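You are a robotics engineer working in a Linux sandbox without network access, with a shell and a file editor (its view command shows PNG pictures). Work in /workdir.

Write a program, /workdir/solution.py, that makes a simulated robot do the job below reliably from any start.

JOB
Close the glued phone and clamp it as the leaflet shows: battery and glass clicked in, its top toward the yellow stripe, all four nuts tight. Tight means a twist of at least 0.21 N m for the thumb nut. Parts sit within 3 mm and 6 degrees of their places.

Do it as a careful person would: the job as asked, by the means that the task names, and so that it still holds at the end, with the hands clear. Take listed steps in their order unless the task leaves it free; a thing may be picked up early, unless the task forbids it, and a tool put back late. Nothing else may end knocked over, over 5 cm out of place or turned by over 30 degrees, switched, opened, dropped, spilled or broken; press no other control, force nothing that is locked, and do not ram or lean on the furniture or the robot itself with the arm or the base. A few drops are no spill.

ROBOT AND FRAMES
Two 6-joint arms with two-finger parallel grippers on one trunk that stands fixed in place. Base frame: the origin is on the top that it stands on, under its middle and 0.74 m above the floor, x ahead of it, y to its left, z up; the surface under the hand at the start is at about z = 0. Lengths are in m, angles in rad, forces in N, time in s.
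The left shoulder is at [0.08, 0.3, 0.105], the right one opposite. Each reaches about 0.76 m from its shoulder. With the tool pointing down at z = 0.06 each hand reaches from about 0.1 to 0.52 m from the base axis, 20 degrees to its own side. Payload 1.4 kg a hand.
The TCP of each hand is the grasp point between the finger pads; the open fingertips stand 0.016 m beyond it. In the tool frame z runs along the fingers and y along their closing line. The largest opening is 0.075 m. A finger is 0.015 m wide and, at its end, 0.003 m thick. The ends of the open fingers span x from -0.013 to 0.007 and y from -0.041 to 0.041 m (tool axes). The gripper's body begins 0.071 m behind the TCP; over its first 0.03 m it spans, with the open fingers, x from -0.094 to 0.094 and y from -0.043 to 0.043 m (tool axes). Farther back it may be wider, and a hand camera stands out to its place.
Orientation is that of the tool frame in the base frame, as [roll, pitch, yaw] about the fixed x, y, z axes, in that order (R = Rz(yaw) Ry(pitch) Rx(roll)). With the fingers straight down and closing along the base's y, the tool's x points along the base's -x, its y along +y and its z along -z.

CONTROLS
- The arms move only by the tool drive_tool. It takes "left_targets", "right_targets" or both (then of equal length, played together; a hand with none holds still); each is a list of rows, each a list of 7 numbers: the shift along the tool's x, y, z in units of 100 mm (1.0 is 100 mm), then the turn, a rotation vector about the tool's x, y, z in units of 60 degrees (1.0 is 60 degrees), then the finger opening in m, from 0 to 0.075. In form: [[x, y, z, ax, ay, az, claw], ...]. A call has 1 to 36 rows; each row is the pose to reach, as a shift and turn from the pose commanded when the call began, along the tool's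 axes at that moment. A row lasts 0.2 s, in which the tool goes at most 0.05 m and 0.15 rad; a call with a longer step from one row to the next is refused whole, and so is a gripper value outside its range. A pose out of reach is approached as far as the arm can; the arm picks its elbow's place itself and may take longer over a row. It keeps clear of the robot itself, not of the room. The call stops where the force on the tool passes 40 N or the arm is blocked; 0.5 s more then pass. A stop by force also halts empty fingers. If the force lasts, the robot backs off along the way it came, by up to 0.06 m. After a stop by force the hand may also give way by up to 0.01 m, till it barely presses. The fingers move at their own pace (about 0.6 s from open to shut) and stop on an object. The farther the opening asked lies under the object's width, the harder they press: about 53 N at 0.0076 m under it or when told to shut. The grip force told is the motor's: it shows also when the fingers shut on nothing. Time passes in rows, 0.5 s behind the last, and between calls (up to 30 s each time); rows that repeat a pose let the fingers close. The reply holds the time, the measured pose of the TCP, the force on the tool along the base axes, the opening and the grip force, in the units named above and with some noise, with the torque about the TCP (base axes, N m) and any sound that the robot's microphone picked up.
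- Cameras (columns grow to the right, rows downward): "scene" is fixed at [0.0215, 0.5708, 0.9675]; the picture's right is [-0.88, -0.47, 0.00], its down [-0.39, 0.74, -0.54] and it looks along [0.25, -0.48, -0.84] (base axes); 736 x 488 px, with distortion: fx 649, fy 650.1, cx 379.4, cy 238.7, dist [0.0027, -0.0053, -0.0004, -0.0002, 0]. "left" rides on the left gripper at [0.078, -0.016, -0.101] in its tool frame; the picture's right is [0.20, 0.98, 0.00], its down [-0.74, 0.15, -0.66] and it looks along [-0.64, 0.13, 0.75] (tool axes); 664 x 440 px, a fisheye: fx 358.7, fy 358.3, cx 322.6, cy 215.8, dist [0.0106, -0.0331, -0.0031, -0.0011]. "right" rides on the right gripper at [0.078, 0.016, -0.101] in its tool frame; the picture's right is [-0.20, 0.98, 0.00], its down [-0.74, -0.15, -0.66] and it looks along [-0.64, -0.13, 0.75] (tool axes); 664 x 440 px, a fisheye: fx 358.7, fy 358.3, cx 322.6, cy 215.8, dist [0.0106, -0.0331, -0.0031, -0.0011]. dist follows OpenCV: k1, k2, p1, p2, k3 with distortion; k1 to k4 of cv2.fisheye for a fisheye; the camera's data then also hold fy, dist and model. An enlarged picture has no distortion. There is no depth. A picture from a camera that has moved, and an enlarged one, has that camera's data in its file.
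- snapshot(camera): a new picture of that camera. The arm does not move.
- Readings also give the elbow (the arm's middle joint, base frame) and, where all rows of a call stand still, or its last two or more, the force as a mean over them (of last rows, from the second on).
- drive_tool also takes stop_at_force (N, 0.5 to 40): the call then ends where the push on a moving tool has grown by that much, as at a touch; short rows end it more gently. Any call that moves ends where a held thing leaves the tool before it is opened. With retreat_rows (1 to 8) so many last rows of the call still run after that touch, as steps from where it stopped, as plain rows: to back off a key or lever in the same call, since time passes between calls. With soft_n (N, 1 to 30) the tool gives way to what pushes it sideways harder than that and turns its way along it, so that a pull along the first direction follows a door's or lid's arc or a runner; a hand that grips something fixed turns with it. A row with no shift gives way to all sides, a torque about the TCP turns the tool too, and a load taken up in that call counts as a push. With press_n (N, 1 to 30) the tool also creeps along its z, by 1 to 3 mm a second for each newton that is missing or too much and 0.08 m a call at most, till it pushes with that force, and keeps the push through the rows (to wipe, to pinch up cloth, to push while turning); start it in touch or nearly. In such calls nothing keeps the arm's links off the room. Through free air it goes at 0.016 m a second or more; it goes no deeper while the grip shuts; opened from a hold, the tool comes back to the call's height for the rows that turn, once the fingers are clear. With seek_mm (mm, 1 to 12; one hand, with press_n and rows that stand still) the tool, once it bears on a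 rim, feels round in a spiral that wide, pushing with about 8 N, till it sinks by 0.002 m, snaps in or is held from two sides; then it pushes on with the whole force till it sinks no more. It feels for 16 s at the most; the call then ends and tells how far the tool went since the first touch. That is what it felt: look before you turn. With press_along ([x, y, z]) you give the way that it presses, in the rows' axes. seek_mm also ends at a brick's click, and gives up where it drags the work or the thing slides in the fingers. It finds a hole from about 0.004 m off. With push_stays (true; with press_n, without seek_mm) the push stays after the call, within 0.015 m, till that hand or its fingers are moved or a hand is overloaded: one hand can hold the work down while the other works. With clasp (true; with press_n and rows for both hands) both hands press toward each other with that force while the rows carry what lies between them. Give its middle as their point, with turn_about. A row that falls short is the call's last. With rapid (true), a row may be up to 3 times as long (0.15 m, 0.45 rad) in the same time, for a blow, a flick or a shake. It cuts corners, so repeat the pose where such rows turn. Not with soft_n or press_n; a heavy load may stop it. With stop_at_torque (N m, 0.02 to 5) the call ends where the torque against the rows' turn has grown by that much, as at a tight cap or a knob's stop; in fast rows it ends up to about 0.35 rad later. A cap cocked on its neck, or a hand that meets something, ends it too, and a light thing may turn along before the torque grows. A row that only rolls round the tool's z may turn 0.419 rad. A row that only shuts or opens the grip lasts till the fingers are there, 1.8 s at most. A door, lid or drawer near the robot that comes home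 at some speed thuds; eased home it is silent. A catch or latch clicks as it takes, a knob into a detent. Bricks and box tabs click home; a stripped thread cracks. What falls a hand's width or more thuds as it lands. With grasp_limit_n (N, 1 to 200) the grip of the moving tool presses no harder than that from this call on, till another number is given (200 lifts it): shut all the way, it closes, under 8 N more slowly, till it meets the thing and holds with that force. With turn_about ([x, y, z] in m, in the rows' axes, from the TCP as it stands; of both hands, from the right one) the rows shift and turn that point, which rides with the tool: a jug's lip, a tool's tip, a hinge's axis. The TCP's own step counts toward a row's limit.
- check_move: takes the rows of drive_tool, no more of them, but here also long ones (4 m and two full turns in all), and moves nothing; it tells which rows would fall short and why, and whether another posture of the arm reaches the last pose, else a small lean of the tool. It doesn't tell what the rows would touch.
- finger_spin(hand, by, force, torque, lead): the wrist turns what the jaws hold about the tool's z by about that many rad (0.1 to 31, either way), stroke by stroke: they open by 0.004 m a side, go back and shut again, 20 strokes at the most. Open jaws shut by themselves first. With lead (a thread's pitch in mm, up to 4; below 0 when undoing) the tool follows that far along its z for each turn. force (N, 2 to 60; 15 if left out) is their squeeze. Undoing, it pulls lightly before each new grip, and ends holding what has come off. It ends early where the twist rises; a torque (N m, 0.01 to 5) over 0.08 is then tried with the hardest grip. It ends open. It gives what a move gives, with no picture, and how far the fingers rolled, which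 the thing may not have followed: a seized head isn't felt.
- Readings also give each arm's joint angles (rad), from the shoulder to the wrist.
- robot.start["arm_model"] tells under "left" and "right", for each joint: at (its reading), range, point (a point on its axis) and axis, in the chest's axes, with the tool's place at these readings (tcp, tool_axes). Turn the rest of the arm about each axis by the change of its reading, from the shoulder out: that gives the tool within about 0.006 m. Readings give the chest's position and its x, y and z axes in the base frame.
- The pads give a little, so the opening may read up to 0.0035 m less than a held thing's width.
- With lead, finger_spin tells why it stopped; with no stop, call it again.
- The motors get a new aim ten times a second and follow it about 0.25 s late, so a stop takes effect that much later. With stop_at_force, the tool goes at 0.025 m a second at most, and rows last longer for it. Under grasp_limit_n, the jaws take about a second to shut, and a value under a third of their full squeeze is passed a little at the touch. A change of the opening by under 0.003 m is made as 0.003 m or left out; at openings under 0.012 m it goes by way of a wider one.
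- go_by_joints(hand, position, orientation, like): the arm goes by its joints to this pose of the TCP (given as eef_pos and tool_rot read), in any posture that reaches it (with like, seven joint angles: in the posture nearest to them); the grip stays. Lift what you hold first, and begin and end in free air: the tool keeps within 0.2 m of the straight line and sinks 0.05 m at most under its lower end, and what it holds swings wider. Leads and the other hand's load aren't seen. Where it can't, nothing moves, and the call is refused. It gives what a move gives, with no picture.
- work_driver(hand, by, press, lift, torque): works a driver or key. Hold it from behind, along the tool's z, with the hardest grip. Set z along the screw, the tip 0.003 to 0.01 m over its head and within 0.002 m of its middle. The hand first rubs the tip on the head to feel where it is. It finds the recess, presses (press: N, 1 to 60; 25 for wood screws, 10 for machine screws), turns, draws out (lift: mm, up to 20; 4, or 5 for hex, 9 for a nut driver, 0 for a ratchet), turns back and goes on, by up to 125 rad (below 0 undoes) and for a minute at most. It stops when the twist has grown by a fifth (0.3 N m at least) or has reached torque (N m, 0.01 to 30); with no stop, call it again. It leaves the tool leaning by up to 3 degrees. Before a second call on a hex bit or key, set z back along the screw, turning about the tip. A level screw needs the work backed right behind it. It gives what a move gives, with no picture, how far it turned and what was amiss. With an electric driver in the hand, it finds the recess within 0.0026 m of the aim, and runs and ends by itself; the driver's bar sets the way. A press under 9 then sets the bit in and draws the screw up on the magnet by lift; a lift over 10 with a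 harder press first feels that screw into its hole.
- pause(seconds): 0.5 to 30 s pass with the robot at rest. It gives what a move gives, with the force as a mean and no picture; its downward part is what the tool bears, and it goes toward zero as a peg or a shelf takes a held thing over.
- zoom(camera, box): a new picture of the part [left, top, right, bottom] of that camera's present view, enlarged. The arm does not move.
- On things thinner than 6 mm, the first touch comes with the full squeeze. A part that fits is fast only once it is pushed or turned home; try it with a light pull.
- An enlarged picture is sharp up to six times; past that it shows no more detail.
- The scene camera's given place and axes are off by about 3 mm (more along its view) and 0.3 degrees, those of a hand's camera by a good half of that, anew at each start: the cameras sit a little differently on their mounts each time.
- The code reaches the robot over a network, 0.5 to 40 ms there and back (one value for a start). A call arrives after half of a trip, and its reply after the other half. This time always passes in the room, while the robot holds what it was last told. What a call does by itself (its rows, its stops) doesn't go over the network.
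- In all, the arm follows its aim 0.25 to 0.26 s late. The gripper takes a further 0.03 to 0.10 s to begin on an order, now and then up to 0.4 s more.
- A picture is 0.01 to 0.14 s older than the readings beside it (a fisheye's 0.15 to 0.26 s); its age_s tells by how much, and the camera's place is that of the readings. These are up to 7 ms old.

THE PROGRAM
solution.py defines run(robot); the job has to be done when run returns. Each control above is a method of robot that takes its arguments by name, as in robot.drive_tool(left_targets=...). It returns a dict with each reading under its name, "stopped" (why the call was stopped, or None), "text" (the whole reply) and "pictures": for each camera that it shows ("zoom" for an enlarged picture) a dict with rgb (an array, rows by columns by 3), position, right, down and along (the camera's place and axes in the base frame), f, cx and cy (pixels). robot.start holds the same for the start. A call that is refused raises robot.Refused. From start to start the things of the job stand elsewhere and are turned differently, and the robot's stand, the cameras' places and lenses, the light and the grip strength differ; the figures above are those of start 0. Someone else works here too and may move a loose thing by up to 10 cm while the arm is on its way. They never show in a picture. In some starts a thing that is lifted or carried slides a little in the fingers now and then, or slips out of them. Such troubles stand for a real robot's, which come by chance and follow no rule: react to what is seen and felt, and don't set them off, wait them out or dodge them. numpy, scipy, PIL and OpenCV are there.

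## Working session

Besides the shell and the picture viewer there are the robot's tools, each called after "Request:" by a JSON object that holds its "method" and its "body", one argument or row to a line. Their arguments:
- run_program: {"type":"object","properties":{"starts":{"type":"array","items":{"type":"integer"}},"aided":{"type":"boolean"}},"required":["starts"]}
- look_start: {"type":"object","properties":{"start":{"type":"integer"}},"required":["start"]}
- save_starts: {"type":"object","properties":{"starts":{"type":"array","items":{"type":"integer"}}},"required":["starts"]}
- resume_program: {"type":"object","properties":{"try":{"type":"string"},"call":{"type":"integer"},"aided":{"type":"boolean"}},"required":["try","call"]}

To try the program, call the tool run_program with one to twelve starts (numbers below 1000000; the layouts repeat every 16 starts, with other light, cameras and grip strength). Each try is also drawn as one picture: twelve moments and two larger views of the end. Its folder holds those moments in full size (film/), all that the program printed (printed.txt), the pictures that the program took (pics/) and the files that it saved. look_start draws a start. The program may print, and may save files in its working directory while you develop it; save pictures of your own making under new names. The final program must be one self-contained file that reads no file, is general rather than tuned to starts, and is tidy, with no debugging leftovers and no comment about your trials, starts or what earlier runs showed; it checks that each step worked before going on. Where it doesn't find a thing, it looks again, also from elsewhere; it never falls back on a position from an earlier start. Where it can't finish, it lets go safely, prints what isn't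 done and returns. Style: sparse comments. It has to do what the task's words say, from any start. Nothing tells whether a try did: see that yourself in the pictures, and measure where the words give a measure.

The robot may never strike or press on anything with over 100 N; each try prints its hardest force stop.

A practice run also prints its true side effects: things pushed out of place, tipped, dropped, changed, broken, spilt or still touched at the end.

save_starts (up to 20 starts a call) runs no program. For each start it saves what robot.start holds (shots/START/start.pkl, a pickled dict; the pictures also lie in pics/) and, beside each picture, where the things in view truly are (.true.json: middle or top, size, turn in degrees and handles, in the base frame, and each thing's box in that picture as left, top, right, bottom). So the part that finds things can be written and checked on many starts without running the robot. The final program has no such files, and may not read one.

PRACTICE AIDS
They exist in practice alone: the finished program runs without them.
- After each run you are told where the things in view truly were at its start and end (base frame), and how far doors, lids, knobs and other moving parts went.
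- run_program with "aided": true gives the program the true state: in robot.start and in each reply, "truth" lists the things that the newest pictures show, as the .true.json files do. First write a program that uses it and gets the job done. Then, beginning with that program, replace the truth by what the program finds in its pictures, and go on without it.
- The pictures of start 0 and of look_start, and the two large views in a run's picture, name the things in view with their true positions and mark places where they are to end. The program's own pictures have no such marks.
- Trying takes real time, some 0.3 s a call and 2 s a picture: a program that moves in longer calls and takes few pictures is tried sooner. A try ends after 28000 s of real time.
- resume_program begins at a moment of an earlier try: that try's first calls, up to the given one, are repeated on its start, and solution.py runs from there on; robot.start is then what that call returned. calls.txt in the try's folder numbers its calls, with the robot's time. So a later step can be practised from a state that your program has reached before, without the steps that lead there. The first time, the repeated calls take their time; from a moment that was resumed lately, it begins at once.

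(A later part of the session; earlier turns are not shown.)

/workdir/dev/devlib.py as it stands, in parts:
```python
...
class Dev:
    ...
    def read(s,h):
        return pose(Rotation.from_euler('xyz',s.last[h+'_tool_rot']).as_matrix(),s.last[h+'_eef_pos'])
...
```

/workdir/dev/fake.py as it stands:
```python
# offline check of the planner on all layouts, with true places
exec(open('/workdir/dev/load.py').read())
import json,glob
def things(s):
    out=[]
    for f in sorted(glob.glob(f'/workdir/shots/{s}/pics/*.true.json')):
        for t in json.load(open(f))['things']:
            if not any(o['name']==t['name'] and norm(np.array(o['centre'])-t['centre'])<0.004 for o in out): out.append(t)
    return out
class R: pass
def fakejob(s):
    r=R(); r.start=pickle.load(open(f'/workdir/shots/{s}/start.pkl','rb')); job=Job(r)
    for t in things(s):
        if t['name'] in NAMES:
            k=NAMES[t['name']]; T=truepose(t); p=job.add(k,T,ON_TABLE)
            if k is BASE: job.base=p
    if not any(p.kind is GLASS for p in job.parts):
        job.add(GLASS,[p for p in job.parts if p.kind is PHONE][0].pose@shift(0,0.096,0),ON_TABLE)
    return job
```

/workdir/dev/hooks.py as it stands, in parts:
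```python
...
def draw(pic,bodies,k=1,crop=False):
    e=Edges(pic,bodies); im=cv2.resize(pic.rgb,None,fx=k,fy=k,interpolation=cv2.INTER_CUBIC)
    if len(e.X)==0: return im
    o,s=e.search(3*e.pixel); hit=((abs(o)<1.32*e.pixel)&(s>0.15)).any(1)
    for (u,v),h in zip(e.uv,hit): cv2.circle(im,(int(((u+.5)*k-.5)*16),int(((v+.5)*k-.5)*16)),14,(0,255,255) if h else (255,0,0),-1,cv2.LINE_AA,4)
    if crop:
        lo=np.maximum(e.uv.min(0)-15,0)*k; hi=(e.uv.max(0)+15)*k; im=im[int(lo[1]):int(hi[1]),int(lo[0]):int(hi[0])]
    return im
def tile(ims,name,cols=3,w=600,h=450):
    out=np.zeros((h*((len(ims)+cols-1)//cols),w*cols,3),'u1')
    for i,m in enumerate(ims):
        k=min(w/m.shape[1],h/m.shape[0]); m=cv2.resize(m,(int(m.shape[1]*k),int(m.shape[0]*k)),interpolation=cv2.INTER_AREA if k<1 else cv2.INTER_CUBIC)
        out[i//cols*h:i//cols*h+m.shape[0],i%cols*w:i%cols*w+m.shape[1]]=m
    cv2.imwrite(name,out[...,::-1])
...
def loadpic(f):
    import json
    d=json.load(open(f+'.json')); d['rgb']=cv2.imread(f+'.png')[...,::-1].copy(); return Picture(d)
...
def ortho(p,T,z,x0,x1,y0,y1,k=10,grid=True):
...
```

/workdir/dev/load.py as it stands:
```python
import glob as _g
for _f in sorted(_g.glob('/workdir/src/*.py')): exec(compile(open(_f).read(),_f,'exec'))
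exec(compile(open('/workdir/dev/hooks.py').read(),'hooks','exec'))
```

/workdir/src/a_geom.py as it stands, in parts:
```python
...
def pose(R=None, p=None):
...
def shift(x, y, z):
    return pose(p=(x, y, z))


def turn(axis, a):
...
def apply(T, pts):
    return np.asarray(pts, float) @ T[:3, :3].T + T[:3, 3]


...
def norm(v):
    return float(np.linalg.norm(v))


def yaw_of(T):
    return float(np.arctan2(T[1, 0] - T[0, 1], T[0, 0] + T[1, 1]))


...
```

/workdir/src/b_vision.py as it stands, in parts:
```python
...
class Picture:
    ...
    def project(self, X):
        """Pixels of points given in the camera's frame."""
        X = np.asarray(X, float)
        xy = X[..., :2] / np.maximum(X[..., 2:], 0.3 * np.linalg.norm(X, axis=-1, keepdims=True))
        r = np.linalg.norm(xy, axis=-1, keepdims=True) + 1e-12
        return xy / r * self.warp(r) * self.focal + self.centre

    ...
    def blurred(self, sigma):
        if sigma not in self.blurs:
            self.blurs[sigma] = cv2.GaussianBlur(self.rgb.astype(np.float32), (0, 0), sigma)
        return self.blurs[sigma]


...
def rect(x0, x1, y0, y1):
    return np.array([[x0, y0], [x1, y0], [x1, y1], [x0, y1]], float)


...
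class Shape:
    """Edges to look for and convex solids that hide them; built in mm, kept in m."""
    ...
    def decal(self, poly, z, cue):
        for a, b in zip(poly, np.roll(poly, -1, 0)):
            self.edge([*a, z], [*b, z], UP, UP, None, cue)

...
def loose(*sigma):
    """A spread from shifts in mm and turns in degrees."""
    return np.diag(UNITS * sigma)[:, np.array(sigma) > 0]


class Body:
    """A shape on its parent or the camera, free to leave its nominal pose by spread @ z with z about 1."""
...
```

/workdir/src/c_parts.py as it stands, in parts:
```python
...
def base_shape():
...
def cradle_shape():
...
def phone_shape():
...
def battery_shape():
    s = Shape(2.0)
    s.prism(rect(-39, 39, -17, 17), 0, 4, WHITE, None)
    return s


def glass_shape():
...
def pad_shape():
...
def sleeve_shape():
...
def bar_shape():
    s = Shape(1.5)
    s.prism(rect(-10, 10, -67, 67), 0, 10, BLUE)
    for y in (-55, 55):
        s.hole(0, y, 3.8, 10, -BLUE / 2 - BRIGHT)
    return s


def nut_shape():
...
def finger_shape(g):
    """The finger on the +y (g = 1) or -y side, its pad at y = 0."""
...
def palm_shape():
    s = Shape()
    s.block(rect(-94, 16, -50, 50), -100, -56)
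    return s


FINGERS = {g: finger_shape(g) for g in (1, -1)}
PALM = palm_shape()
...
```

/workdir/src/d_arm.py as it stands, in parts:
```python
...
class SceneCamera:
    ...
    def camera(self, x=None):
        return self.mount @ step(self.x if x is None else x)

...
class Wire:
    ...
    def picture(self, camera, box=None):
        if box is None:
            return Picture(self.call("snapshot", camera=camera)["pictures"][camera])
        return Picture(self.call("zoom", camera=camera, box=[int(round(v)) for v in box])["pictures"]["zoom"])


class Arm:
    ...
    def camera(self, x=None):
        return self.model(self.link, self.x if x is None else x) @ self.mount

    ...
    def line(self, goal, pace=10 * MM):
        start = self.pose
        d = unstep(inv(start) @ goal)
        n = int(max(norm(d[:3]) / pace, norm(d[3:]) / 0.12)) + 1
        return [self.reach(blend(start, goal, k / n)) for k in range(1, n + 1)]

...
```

View /workdir/runs/tmp/a.png

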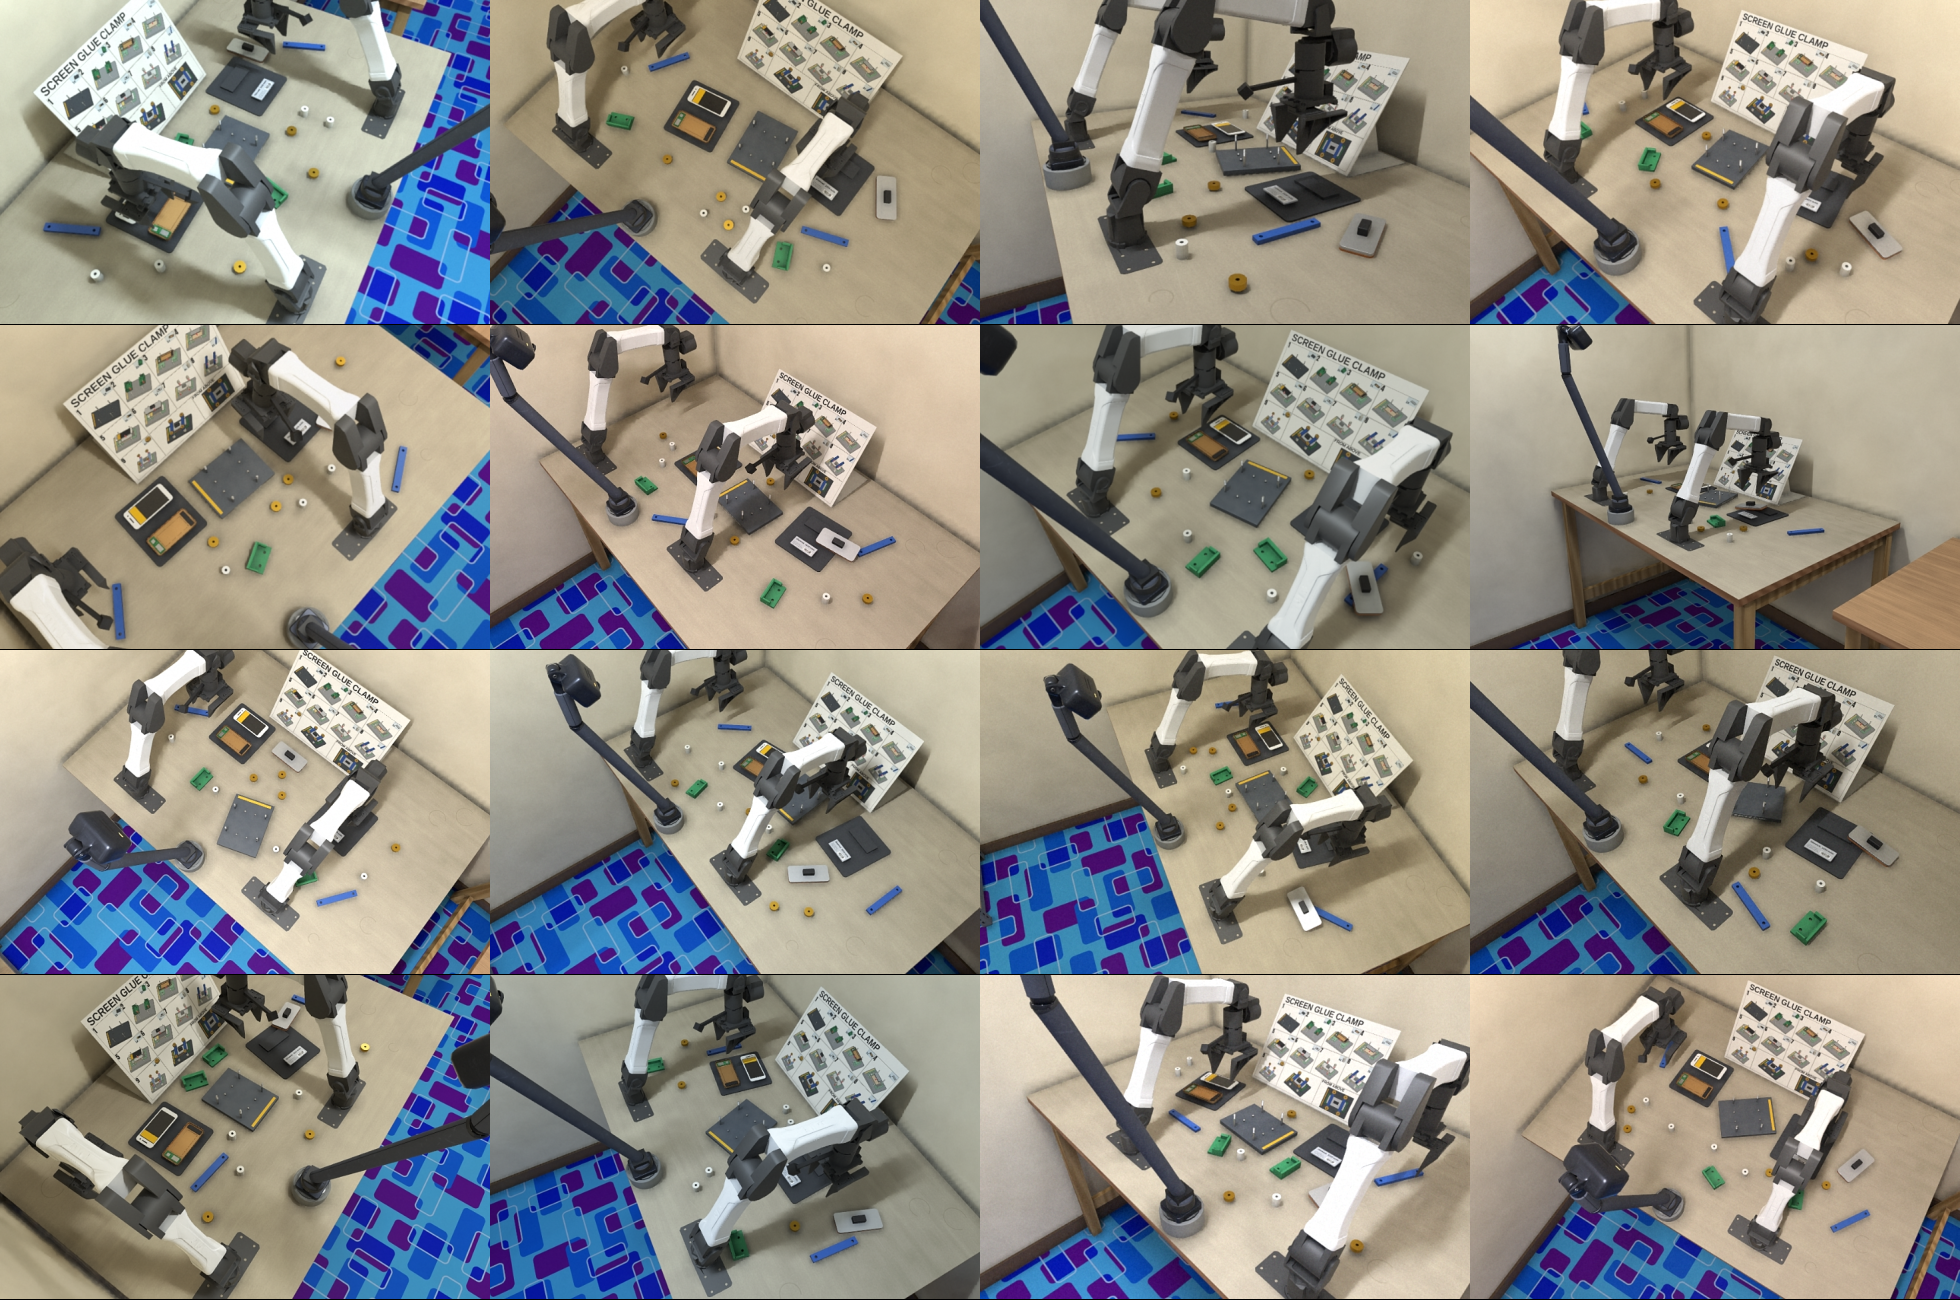

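```bash
cd /workdir; python3 - <<'E'
exec(open('dev/fake.py').read())
names=set()
for s in range(16):
    T=things(s); names|={t['name'] for t in T}
    for t in T:
        if t['name'] not in NAMES and 'board' not in t['name']: print(s,{k:v for k,v in t.items() if k!='box'})
print(names)
for s in (0,8):
    for t in things(s):
        if 'board' in t['name']: print(s,{k:v for k,v in t.items() if k!='box'})
ims=[]
for s in (1,8,13,15):
    p=loadpic(f'shots/{s}/pics/000_scene'); ims.append(cv2.resize(p.rgb,None,fx=1.3,fy=1.3))
tile(ims,'runs/tmp/a.png',2,956,634)
E
grep -o "[a-z ]*leaflet[^;]*" -r runs/0*/printed.txt | head -3; ls pics start0/pics | head -30
```

```text
{'front glass', 'slim battery pack', 'end cradle', 'glued phone', 'clamp bar', 'pad board', 'clamp base', 'stop sleeve', 'thumb nut', 'pressure pad'}
pics:
a.png
b.png
c.png
d.png
l1.png
l2.png
m0.png
m1.png
m2.png
m3.png

start0/pics:
000_left.json
000_left.png
000_right.json
000_right.png
000_scene.json
000_scene.png
```

View /workdir/runs/tmp/a.png

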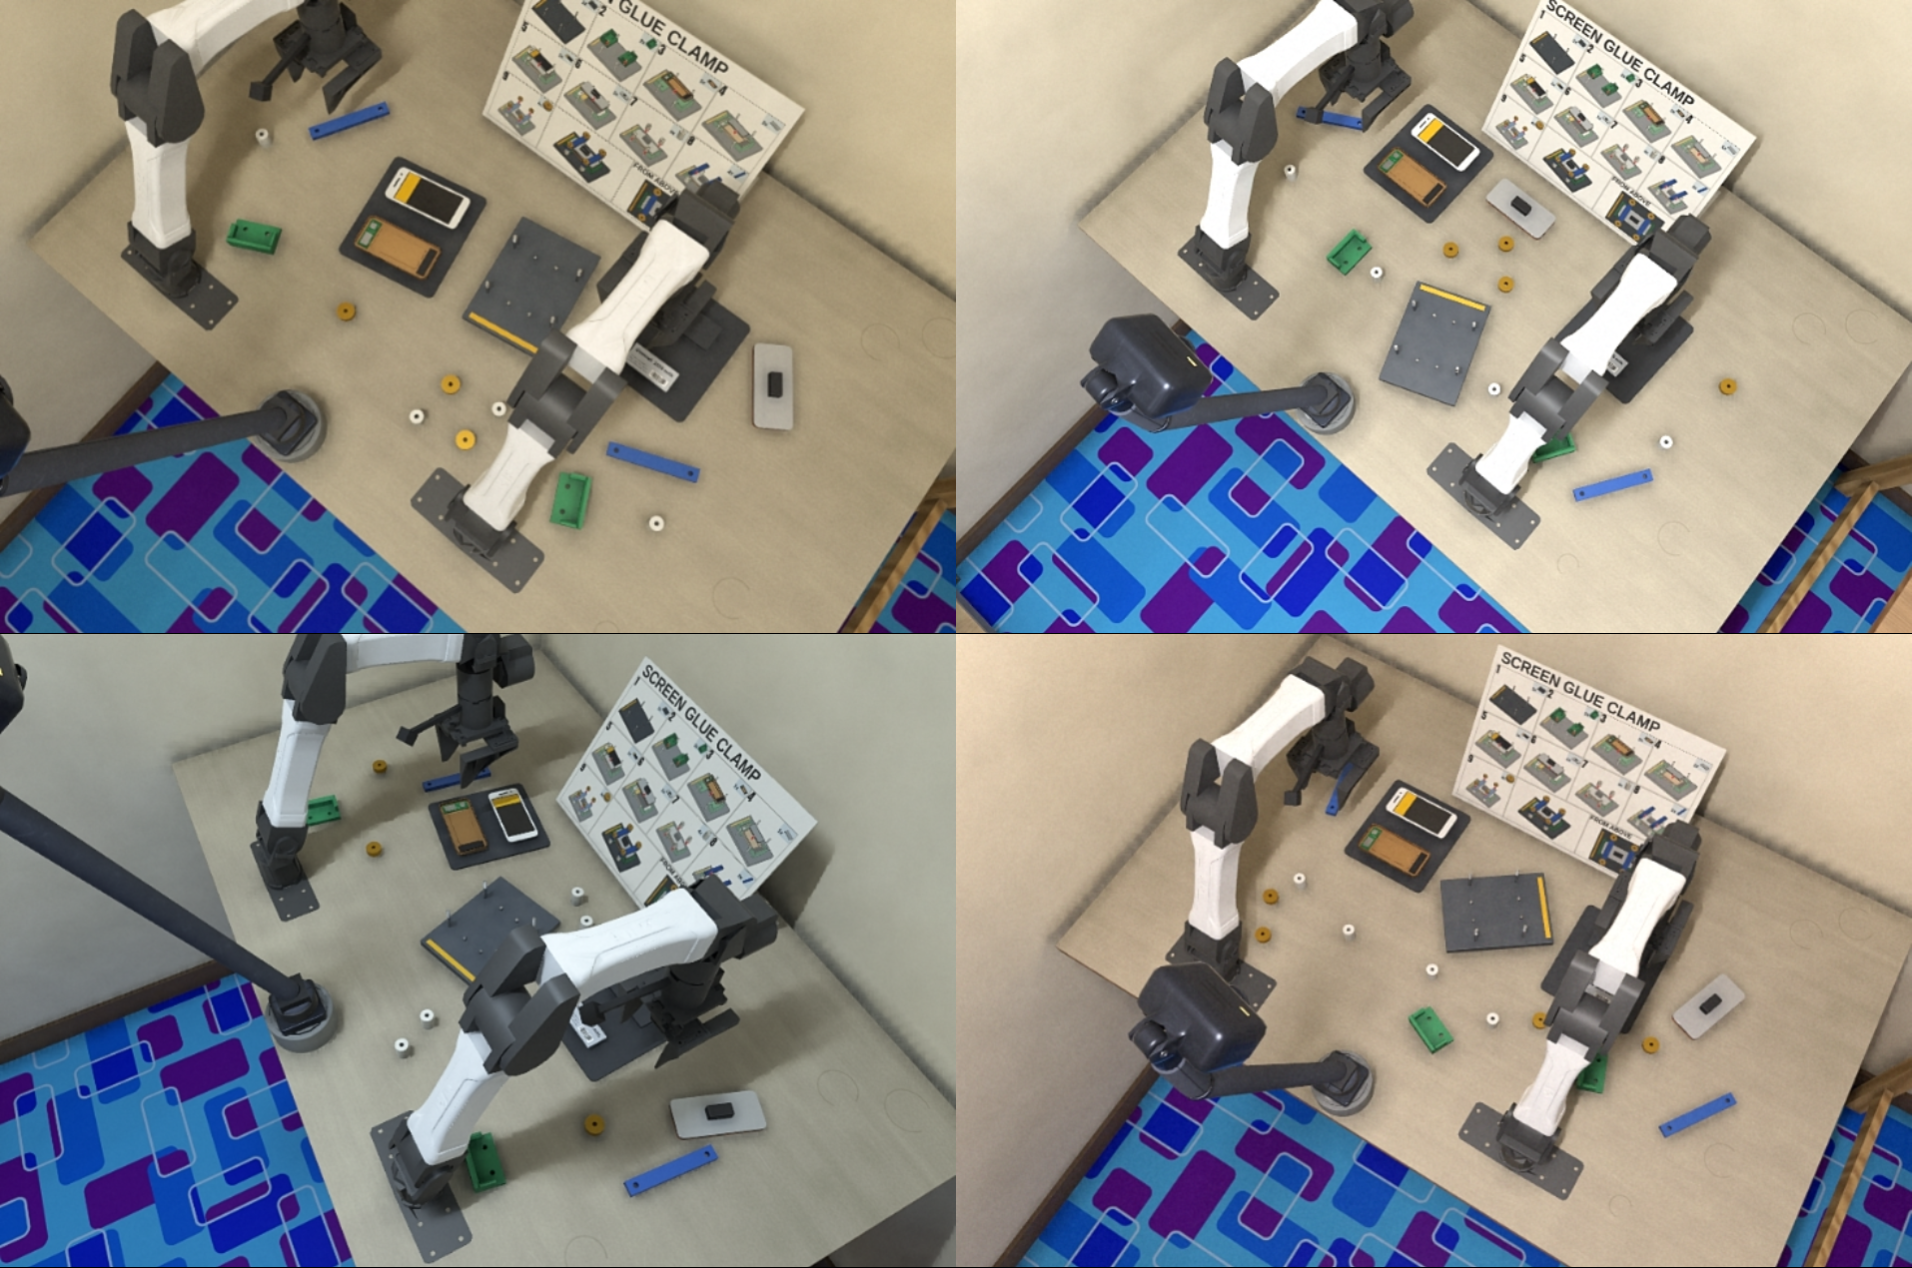

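```bash
cd /workdir; python3 - <<'E'
exec(open('dev/fake.py').read())
from scipy.optimize import least_squares
obs={15:dict(TL=(1497-956,646-634),TR=(1726-956,749-634),BL=(1452-956,795-634)),13:dict(TL=(646,657-634),TR=(817,822-634),BL=(557,800-634)),1:dict(TR=(804,109),BL=(483,113)),8:dict(TR=(1756-956,137),BL=(1483-956,131))}
P={s:loadpic(f'shots/{s}/pics/000_scene') for s in obs}
def res(v):
    w,h,d,z0=v[:4]; r=[]
    for i,(s,o) in enumerate(obs.items()):
        x,y=v[4+2*i:6+2*i]; C=dict(TL=(x+d,y+w/2,h),TR=(x+d,y-w/2,h),BL=(x,y+w/2,0.002))
        for k,uv in o.items(): r+=list(P[s].project(apply(inv(P[s].pose),C[k]))-(np.array(uv)+.5)/1.3+.5)
    return r
o=least_squares(res,[.42,.26,.15,0]+[.55,0]*4); print(o.x.round(3).tolist(),o.fun.round(1))
w,h,d=o.x[:3]; print(np.hypot(h,d),np.degrees(np.arctan2(d,h)))
ims=[]
for i,s in enumerate(obs):
    x,y=o.x[4+2*i:6+2*i]; a=np.arctan2(d,h); T=shift(x,y,0.002)@turn('y',a)@pose(np.array([[0,0,-1],[-1,0,0],[0,1,0]]))
    if s in (13,15): ims.append(ortho(P[s],inv(P[s].pose)@T,0,-230,230,-20,325,k=2,grid=False))
for i,s in enumerate(obs):
    x,y=o.x[4+2*i:6+2*i]
    if s in (13,15):
        im=ortho(P[s],inv(P[s].pose)@shift(x,y,0),0,-700,300,-750,750,k=.6,grid=False)
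        for v in range(-700,800,100): cv2.line(im,(0,int((750-v)*.6)),(30,int((750-v)*.6)),(255,0,0)); cv2.line(im,(int((v+700)*.6),0),(int((v+700)*.6),30),(255,0,0))
        ims.append(np.rot90(im).copy())
tile(ims,'runs/tmp/a.png',2,920,690)
E
```

```text
[0.418, 0.262, 0.149, -10.946, 0.576, -0.063, 0.588, 0.028, 0.588, -0.101, 0.592, -0.058] [ 0.5 -0.9 -0.4  1.2 -0.  -0.3 -0.  -0.1  0.2  0.1 -0.2 -0.  -0.1 -0.3  0.1  0.4 -0.1  0.2  0.2 -0.2]
0.3010161918820539 29.56013440474522
```

View /workdir/runs/tmp/a.png

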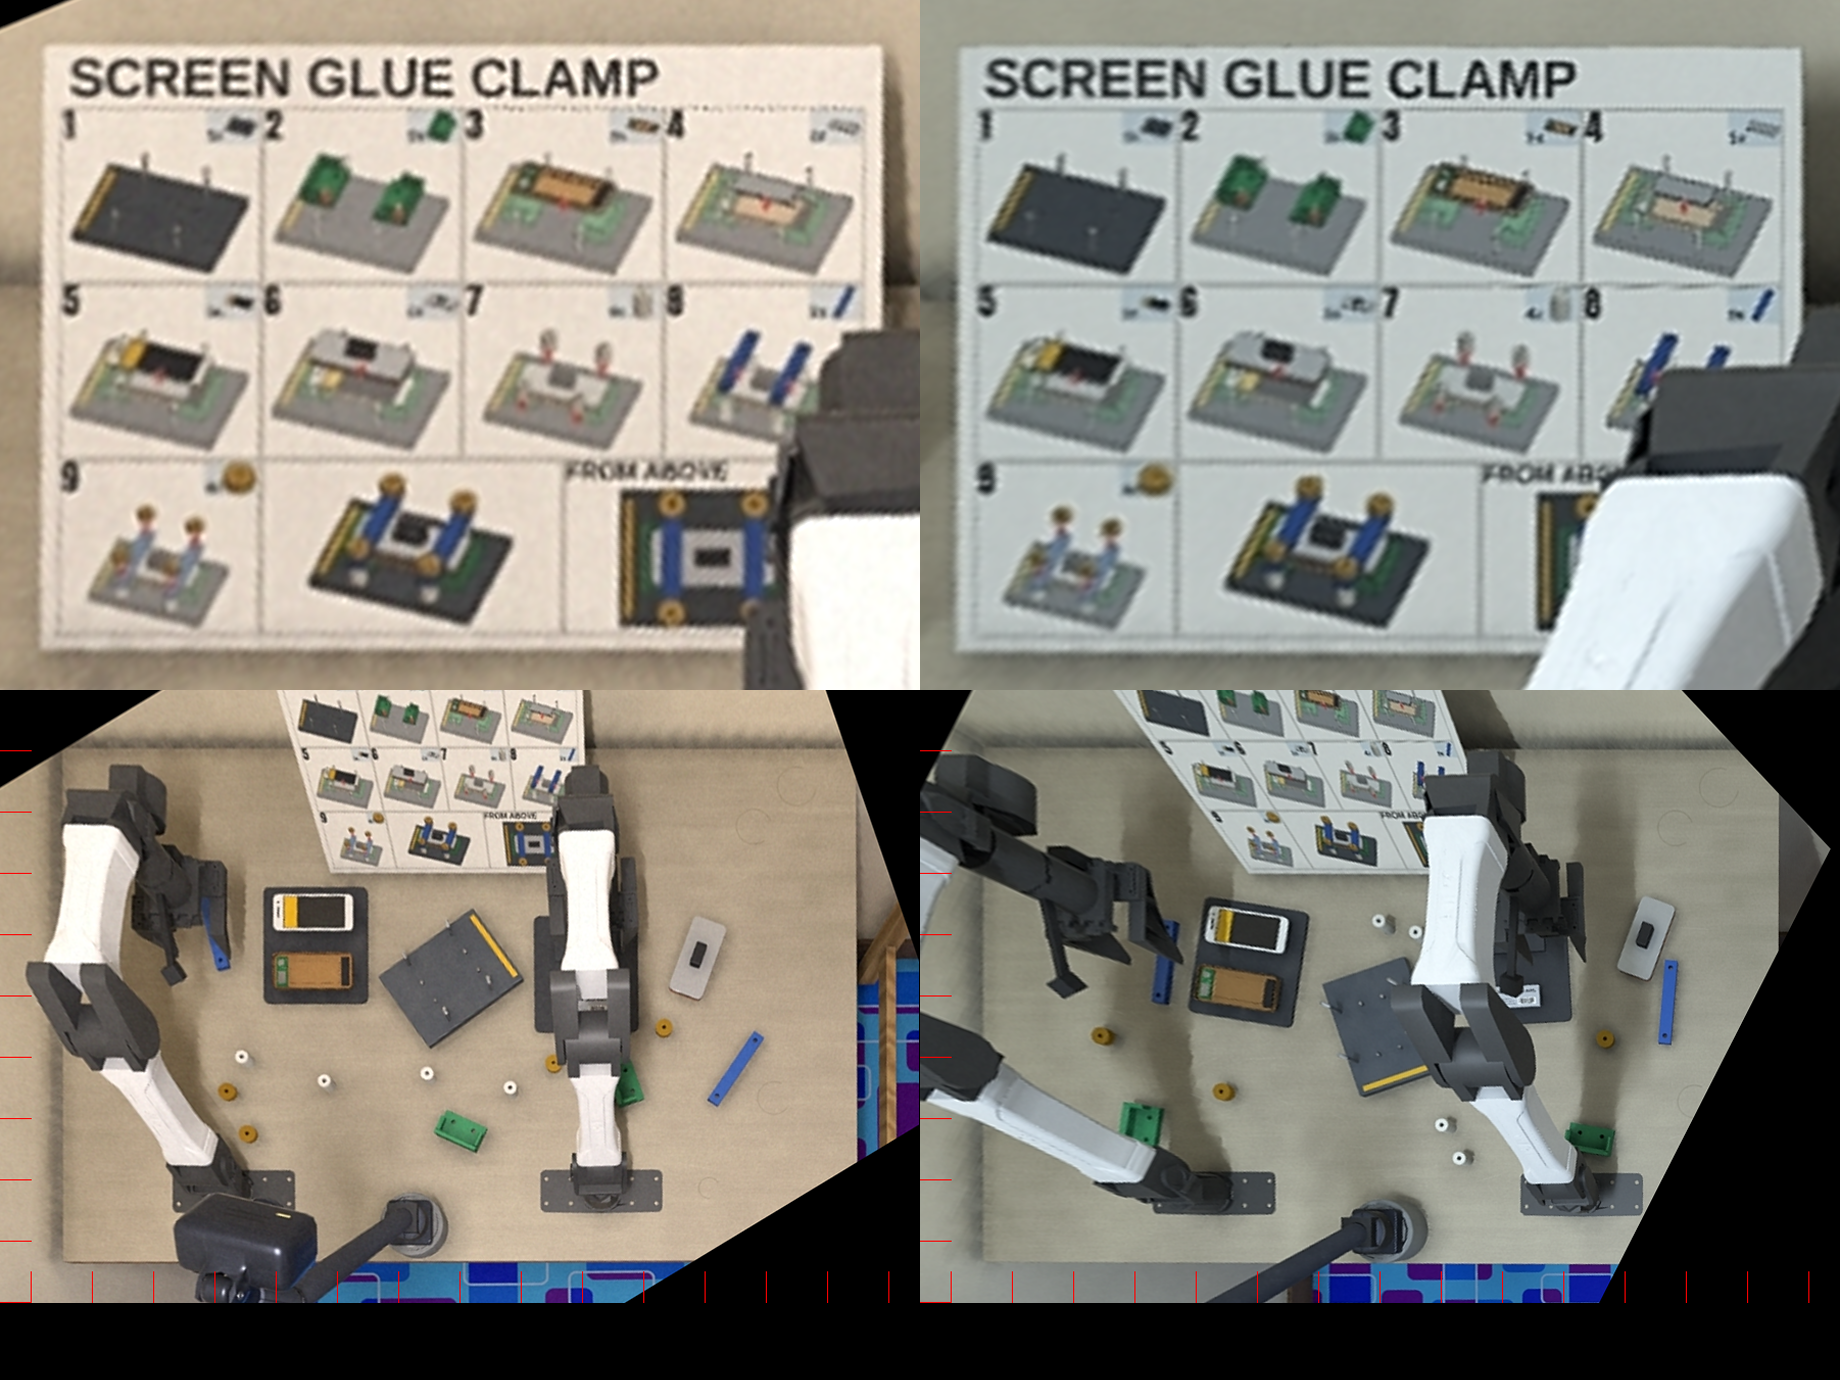

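```bash
cd /workdir; cp -r src src_v1; python3 - <<'E'
s=open('src/c_parts.py').read()
a=s.index("FINGERS = {g")
s=s[:a]+'''def leaflet_shape():
    """Origin at the middle of its foot, x toward the wall that it leans to."""
    s, lean = Shape(8.0), 30 * DEG
    s.decal(rect(-210, 210, 0, 301), 0, WHITE)
    for dark in ([[-194, 206], [-123, 188], [-105, 228], [-169, 244]], [[-77, 33], [7, 10], [28, 57], [-47, 75]],
                 rect(81, 187, 11, 80)):
        s.decal(np.array(dark, float), 0, -BRIGHT)
    axes = np.array([[0, -1, 0], [np.sin(lean), 0, np.cos(lean)], [-np.cos(lean), 0, np.sin(lean)]])
    s.edges[:, :6] = s.edges[:, :6] @ axes
    s.edges[:, 0, 2] += 2 * MM
    return s


FINGERS = {g: finger_shape(g) for g in (1, -1)}
PALM = palm_shape()
LEAFLET = leaflet_shape()
TIP = 16 * MM


class Kind:
    """A sort of part; lengths are given in mm.

    mark:  a patch that stands out from its surround: cue, x, z, length, width, gap to the surround, least contrast
    proof: the share of its edges that a picture has to show
    turns: how many turns about z leave it alike
    grips: x, y, height of the fingertips, yaw, width, cost
    give:  how far the fingertips may be off that height
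    rest:  the height at which it is laid out"""

    def __init__(self, name, shape, mark, proof, turns=1, grips=(), give=1.2, rest=0):
        self.name, self.shape, self.mark, self.proof = name, shape, mark, proof
        self.turns, self.grips, self.give, self.rest = turns, grips, give, rest * MM
        self.height = shape.points[:, 2].max()
        self.radius = np.linalg.norm(shape.points[:, :2], axis=1).max()
        self.alike = np.array([turn("z", 2 * np.pi * k / turns) for k in range(turns)])


BASE = Kind("base", base_shape(), (YELLOW, -86, 15, 6, 110, 3, 0.25), 0.6)
CRADLE = Kind("cradle", cradle_shape(), (GREEN, 0, 12, 44, 70, 10, 0.15), 0.6, 1,
              [(18, 0, 10.5, yaw, 8, 0) for yaw in (90, -90)])
PHONE = Kind("phone", phone_shape(), (COPPER, 2, 2, 84, 54, 6, 0.1), 0.66, 1,
             [(0, 0, z, yaw, 58, cost) for yaw in (0, 180) for z, cost in ((-1, 0), (2, 1))], rest=12)
BATTERY = Kind("battery", battery_shape(), (WHITE, 0, 4, 74, 32, 4, 0.08), 0.85, 2, [(0, 0, 0.8, 0, 34, 0)], 0.6, rest=12)
GLASS = Kind("glass", glass_shape(), (YELLOW, -37, 4, 20, 46, 3, 0.25), 0.82, 1,
             [(0, 0, 0.8, yaw, 58, 0) for yaw in (0, 180)], 0.6, rest=12)
PAD = Kind("pad", pad_shape(), (-BRIGHT, 0, 20, 34, 18, 7, 0.25), 0.66, 2, [(0, 0, 13, 0, 17.6, 0), (0, 0, 13, 90, 35, 0.5)])
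SLEEVE = Kind("sleeve", sleeve_shape(), (-BRIGHT, 0, 28, 5, 5, 2, 0.08), 0.72, 24, [(0, 0, 15, 0, 20, 0)], 1.6)
BAR = Kind("bar", bar_shape(), (BLUE, 0, 8, 18, 128, 6, 0.25), 0.8, 2, [(0, y, 2.5, 90, 20, abs(y) / 20) for y in (0, -20, 20)])
NUT = Kind("nut", nut_shape(), (YELLOW, 0, 13, 22, 22, 8, 0.2), 0.7, 12, [(0, 0, 4, 0, 27.3, 0)])
KINDS = [BASE, PHONE, GLASS, CRADLE, BAR, PAD, BATTERY, NUT, SLEEVE]
'''
open('src/c_parts.py','w').write(s)
E
cat > src/f_find.py <<'E'


# ---------------------------------------------------------------- first guesses from colours

CELL = 2 * MM
STRIP = 4 * MM


def top_view(picture, camera, low, high, z):
    """Log colours of the plane at height z between two corners; rows run along y."""
    x, y = np.meshgrid(np.arange(low[0], high[0], CELL, np.float32), np.arange(low[1], high[1], CELL, np.float32))
    uv = picture.project(apply(inv(camera), np.stack([x, y, np.full_like(x, z)], -1))).astype(np.float32)
    image = picture.blurred(max(0.7, 0.4 * CELL * picture.focal[0] / camera[2, 3]))
    return np.log(cv2.remap(image, uv, None, cv2.INTER_LINEAR, borderMode=cv2.BORDER_REPLICATE) + 8)


def contrast(plane, length, width, gap):
    """How far the mean in a box tops the highest of the means in four strips round it."""
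    def mean(a, b):
        return cv2.blur(plane, tuple(2 * int(v / CELL / 2) + 1 for v in (a, b)))

    ends, sides = mean(STRIP, width), mean(length, STRIP)
    far = [int(round((v / 2 + gap + STRIP / 2) / CELL)) for v in (length, width)]
    around = [np.roll(strip, g * n, axis) for strip, n, axis in ((ends, far[0], 1), (sides, far[1], 0)) for g in (1, -1)]
    return mean(length, width) - np.max(around, 0)


def marks(colours, kind):
    """Cells and turns at which a kind's mark stands out, the clearest first."""
    cue, _, _, length, width, gap, least = kind.mark
    plane = colours @ cue.astype(np.float32)
    size, found = np.array(plane.shape[::-1]), []
    for degrees in range(0, 180, 10) if length != width else [0]:
        M = cv2.getRotationMatrix2D((0, 0), degrees, 1)
        corners = rect(0, size[0], 0, size[1]) @ M[:, :2].T
        M[:, 2] = -corners.min(0)
        turned = cv2.warpAffine(plane, M, tuple(int(v) for v in np.ptp(corners, axis=0)), borderMode=cv2.BORDER_REPLICATE)
        score = contrast(turned, length * MM, width * MM, gap * MM)
        peaks = (score > least) & (score == cv2.dilate(score, np.ones((9, 9))))
        cells = (np.argwhere(peaks)[:, ::-1] - M[:, 2]) @ M[:, :2]
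        found += [(s, cell, degrees * DEG) for s, cell in zip(score[peaks], cells) if (cell > 2).all() and (cell < size - 3).all()]
    best = []
    for _, cell, yaw in sorted(found, key=lambda f: -f[0]):
        if all(norm(cell - other) * CELL > max(length, width, 30) * MM / 2 for other, _ in best):
            best.append((cell, yaw))
    return best
E
python3 - <<'E'
exec(open('/workdir/dev/fake.py').read())
ims=[]
for s in range(16):
    p=loadpic(f'/workdir/shots/{s}/pics/000_scene'); t=time.time(); R=[]
    for x in np.arange(0.45,0.72,0.03):
        for y in np.arange(-0.21,0.22,0.03):
            b=Body(LEAFLET,inv(p.pose)@shift(x,y,0),spread=loose(15,15,2,0.3,0.3,1.5)); fit([p],[b],(24,12,5)); R.append(b)
    R.sort(key=lambda b:-b.matched); b=R[0]; T=p.pose@b.pose
    other=[o for o in R if norm((o.pose-b.pose)[:3,3])>0.02][0]
    print(s,(T[:3,3]*1000).round(),round(yaw_of(T)/DEG,1),round(b.matched),round(b.support,2),'next',round(other.matched),round(other.support,2),round(time.time()-t,1))
    ims.append(draw(p,[b],1,True))
tile(ims,'/workdir/runs/tmp/a.png',4,450,330)
E
```

```text
0 [578.  29.   3.] -0.4 183 0.78 next 108 0.45 0.8
1 [ 586. -101.    1.] 0.1 177 0.8 next 103 0.41 0.7
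2 [586. -71.   3.] 0.4 158 0.71 next 115 0.5 0.8
3 [585.  36.   4.] 0.1 170 0.65 next 118 0.46 0.8
4 [ 583. -171.    3.] 0.1 198 0.85 next 113 0.47 0.7
5 [ 522. -222.   -0.] 0.5 194 0.76 next 124 0.49 0.7
6 [583.  38.   3.] 0.6 197 0.75 next 112 0.46 0.8
7 [601. -47.  -1.] 1.2 190 0.8 next 124 0.54 0.7
8 [590. -57.   2.] 0.1 223 0.89 next 137 0.56 0.7
9 [ 587. -180.    0.] 0.0 207 0.8 next 128 0.5 0.7
10 [565.  44.   1.] 0.6 201 0.81 next 117 0.49 0.7
11 [ 571. -157.    4.] 0.2 192 0.74 next 126 0.49 0.7
12 [ 529. -176.    2.] -0.2 193 0.91 next 112 0.51 0.7
13 [586.  29.   0.] 0.1 189 0.76 next 108 0.47 0.7
14 [582. 133.   0.] 0.0 211 0.82 next 161 0.65 0.7
15 [576. -63.  -0.] 0.1 224 0.84 next 156 0.59 0.7
```

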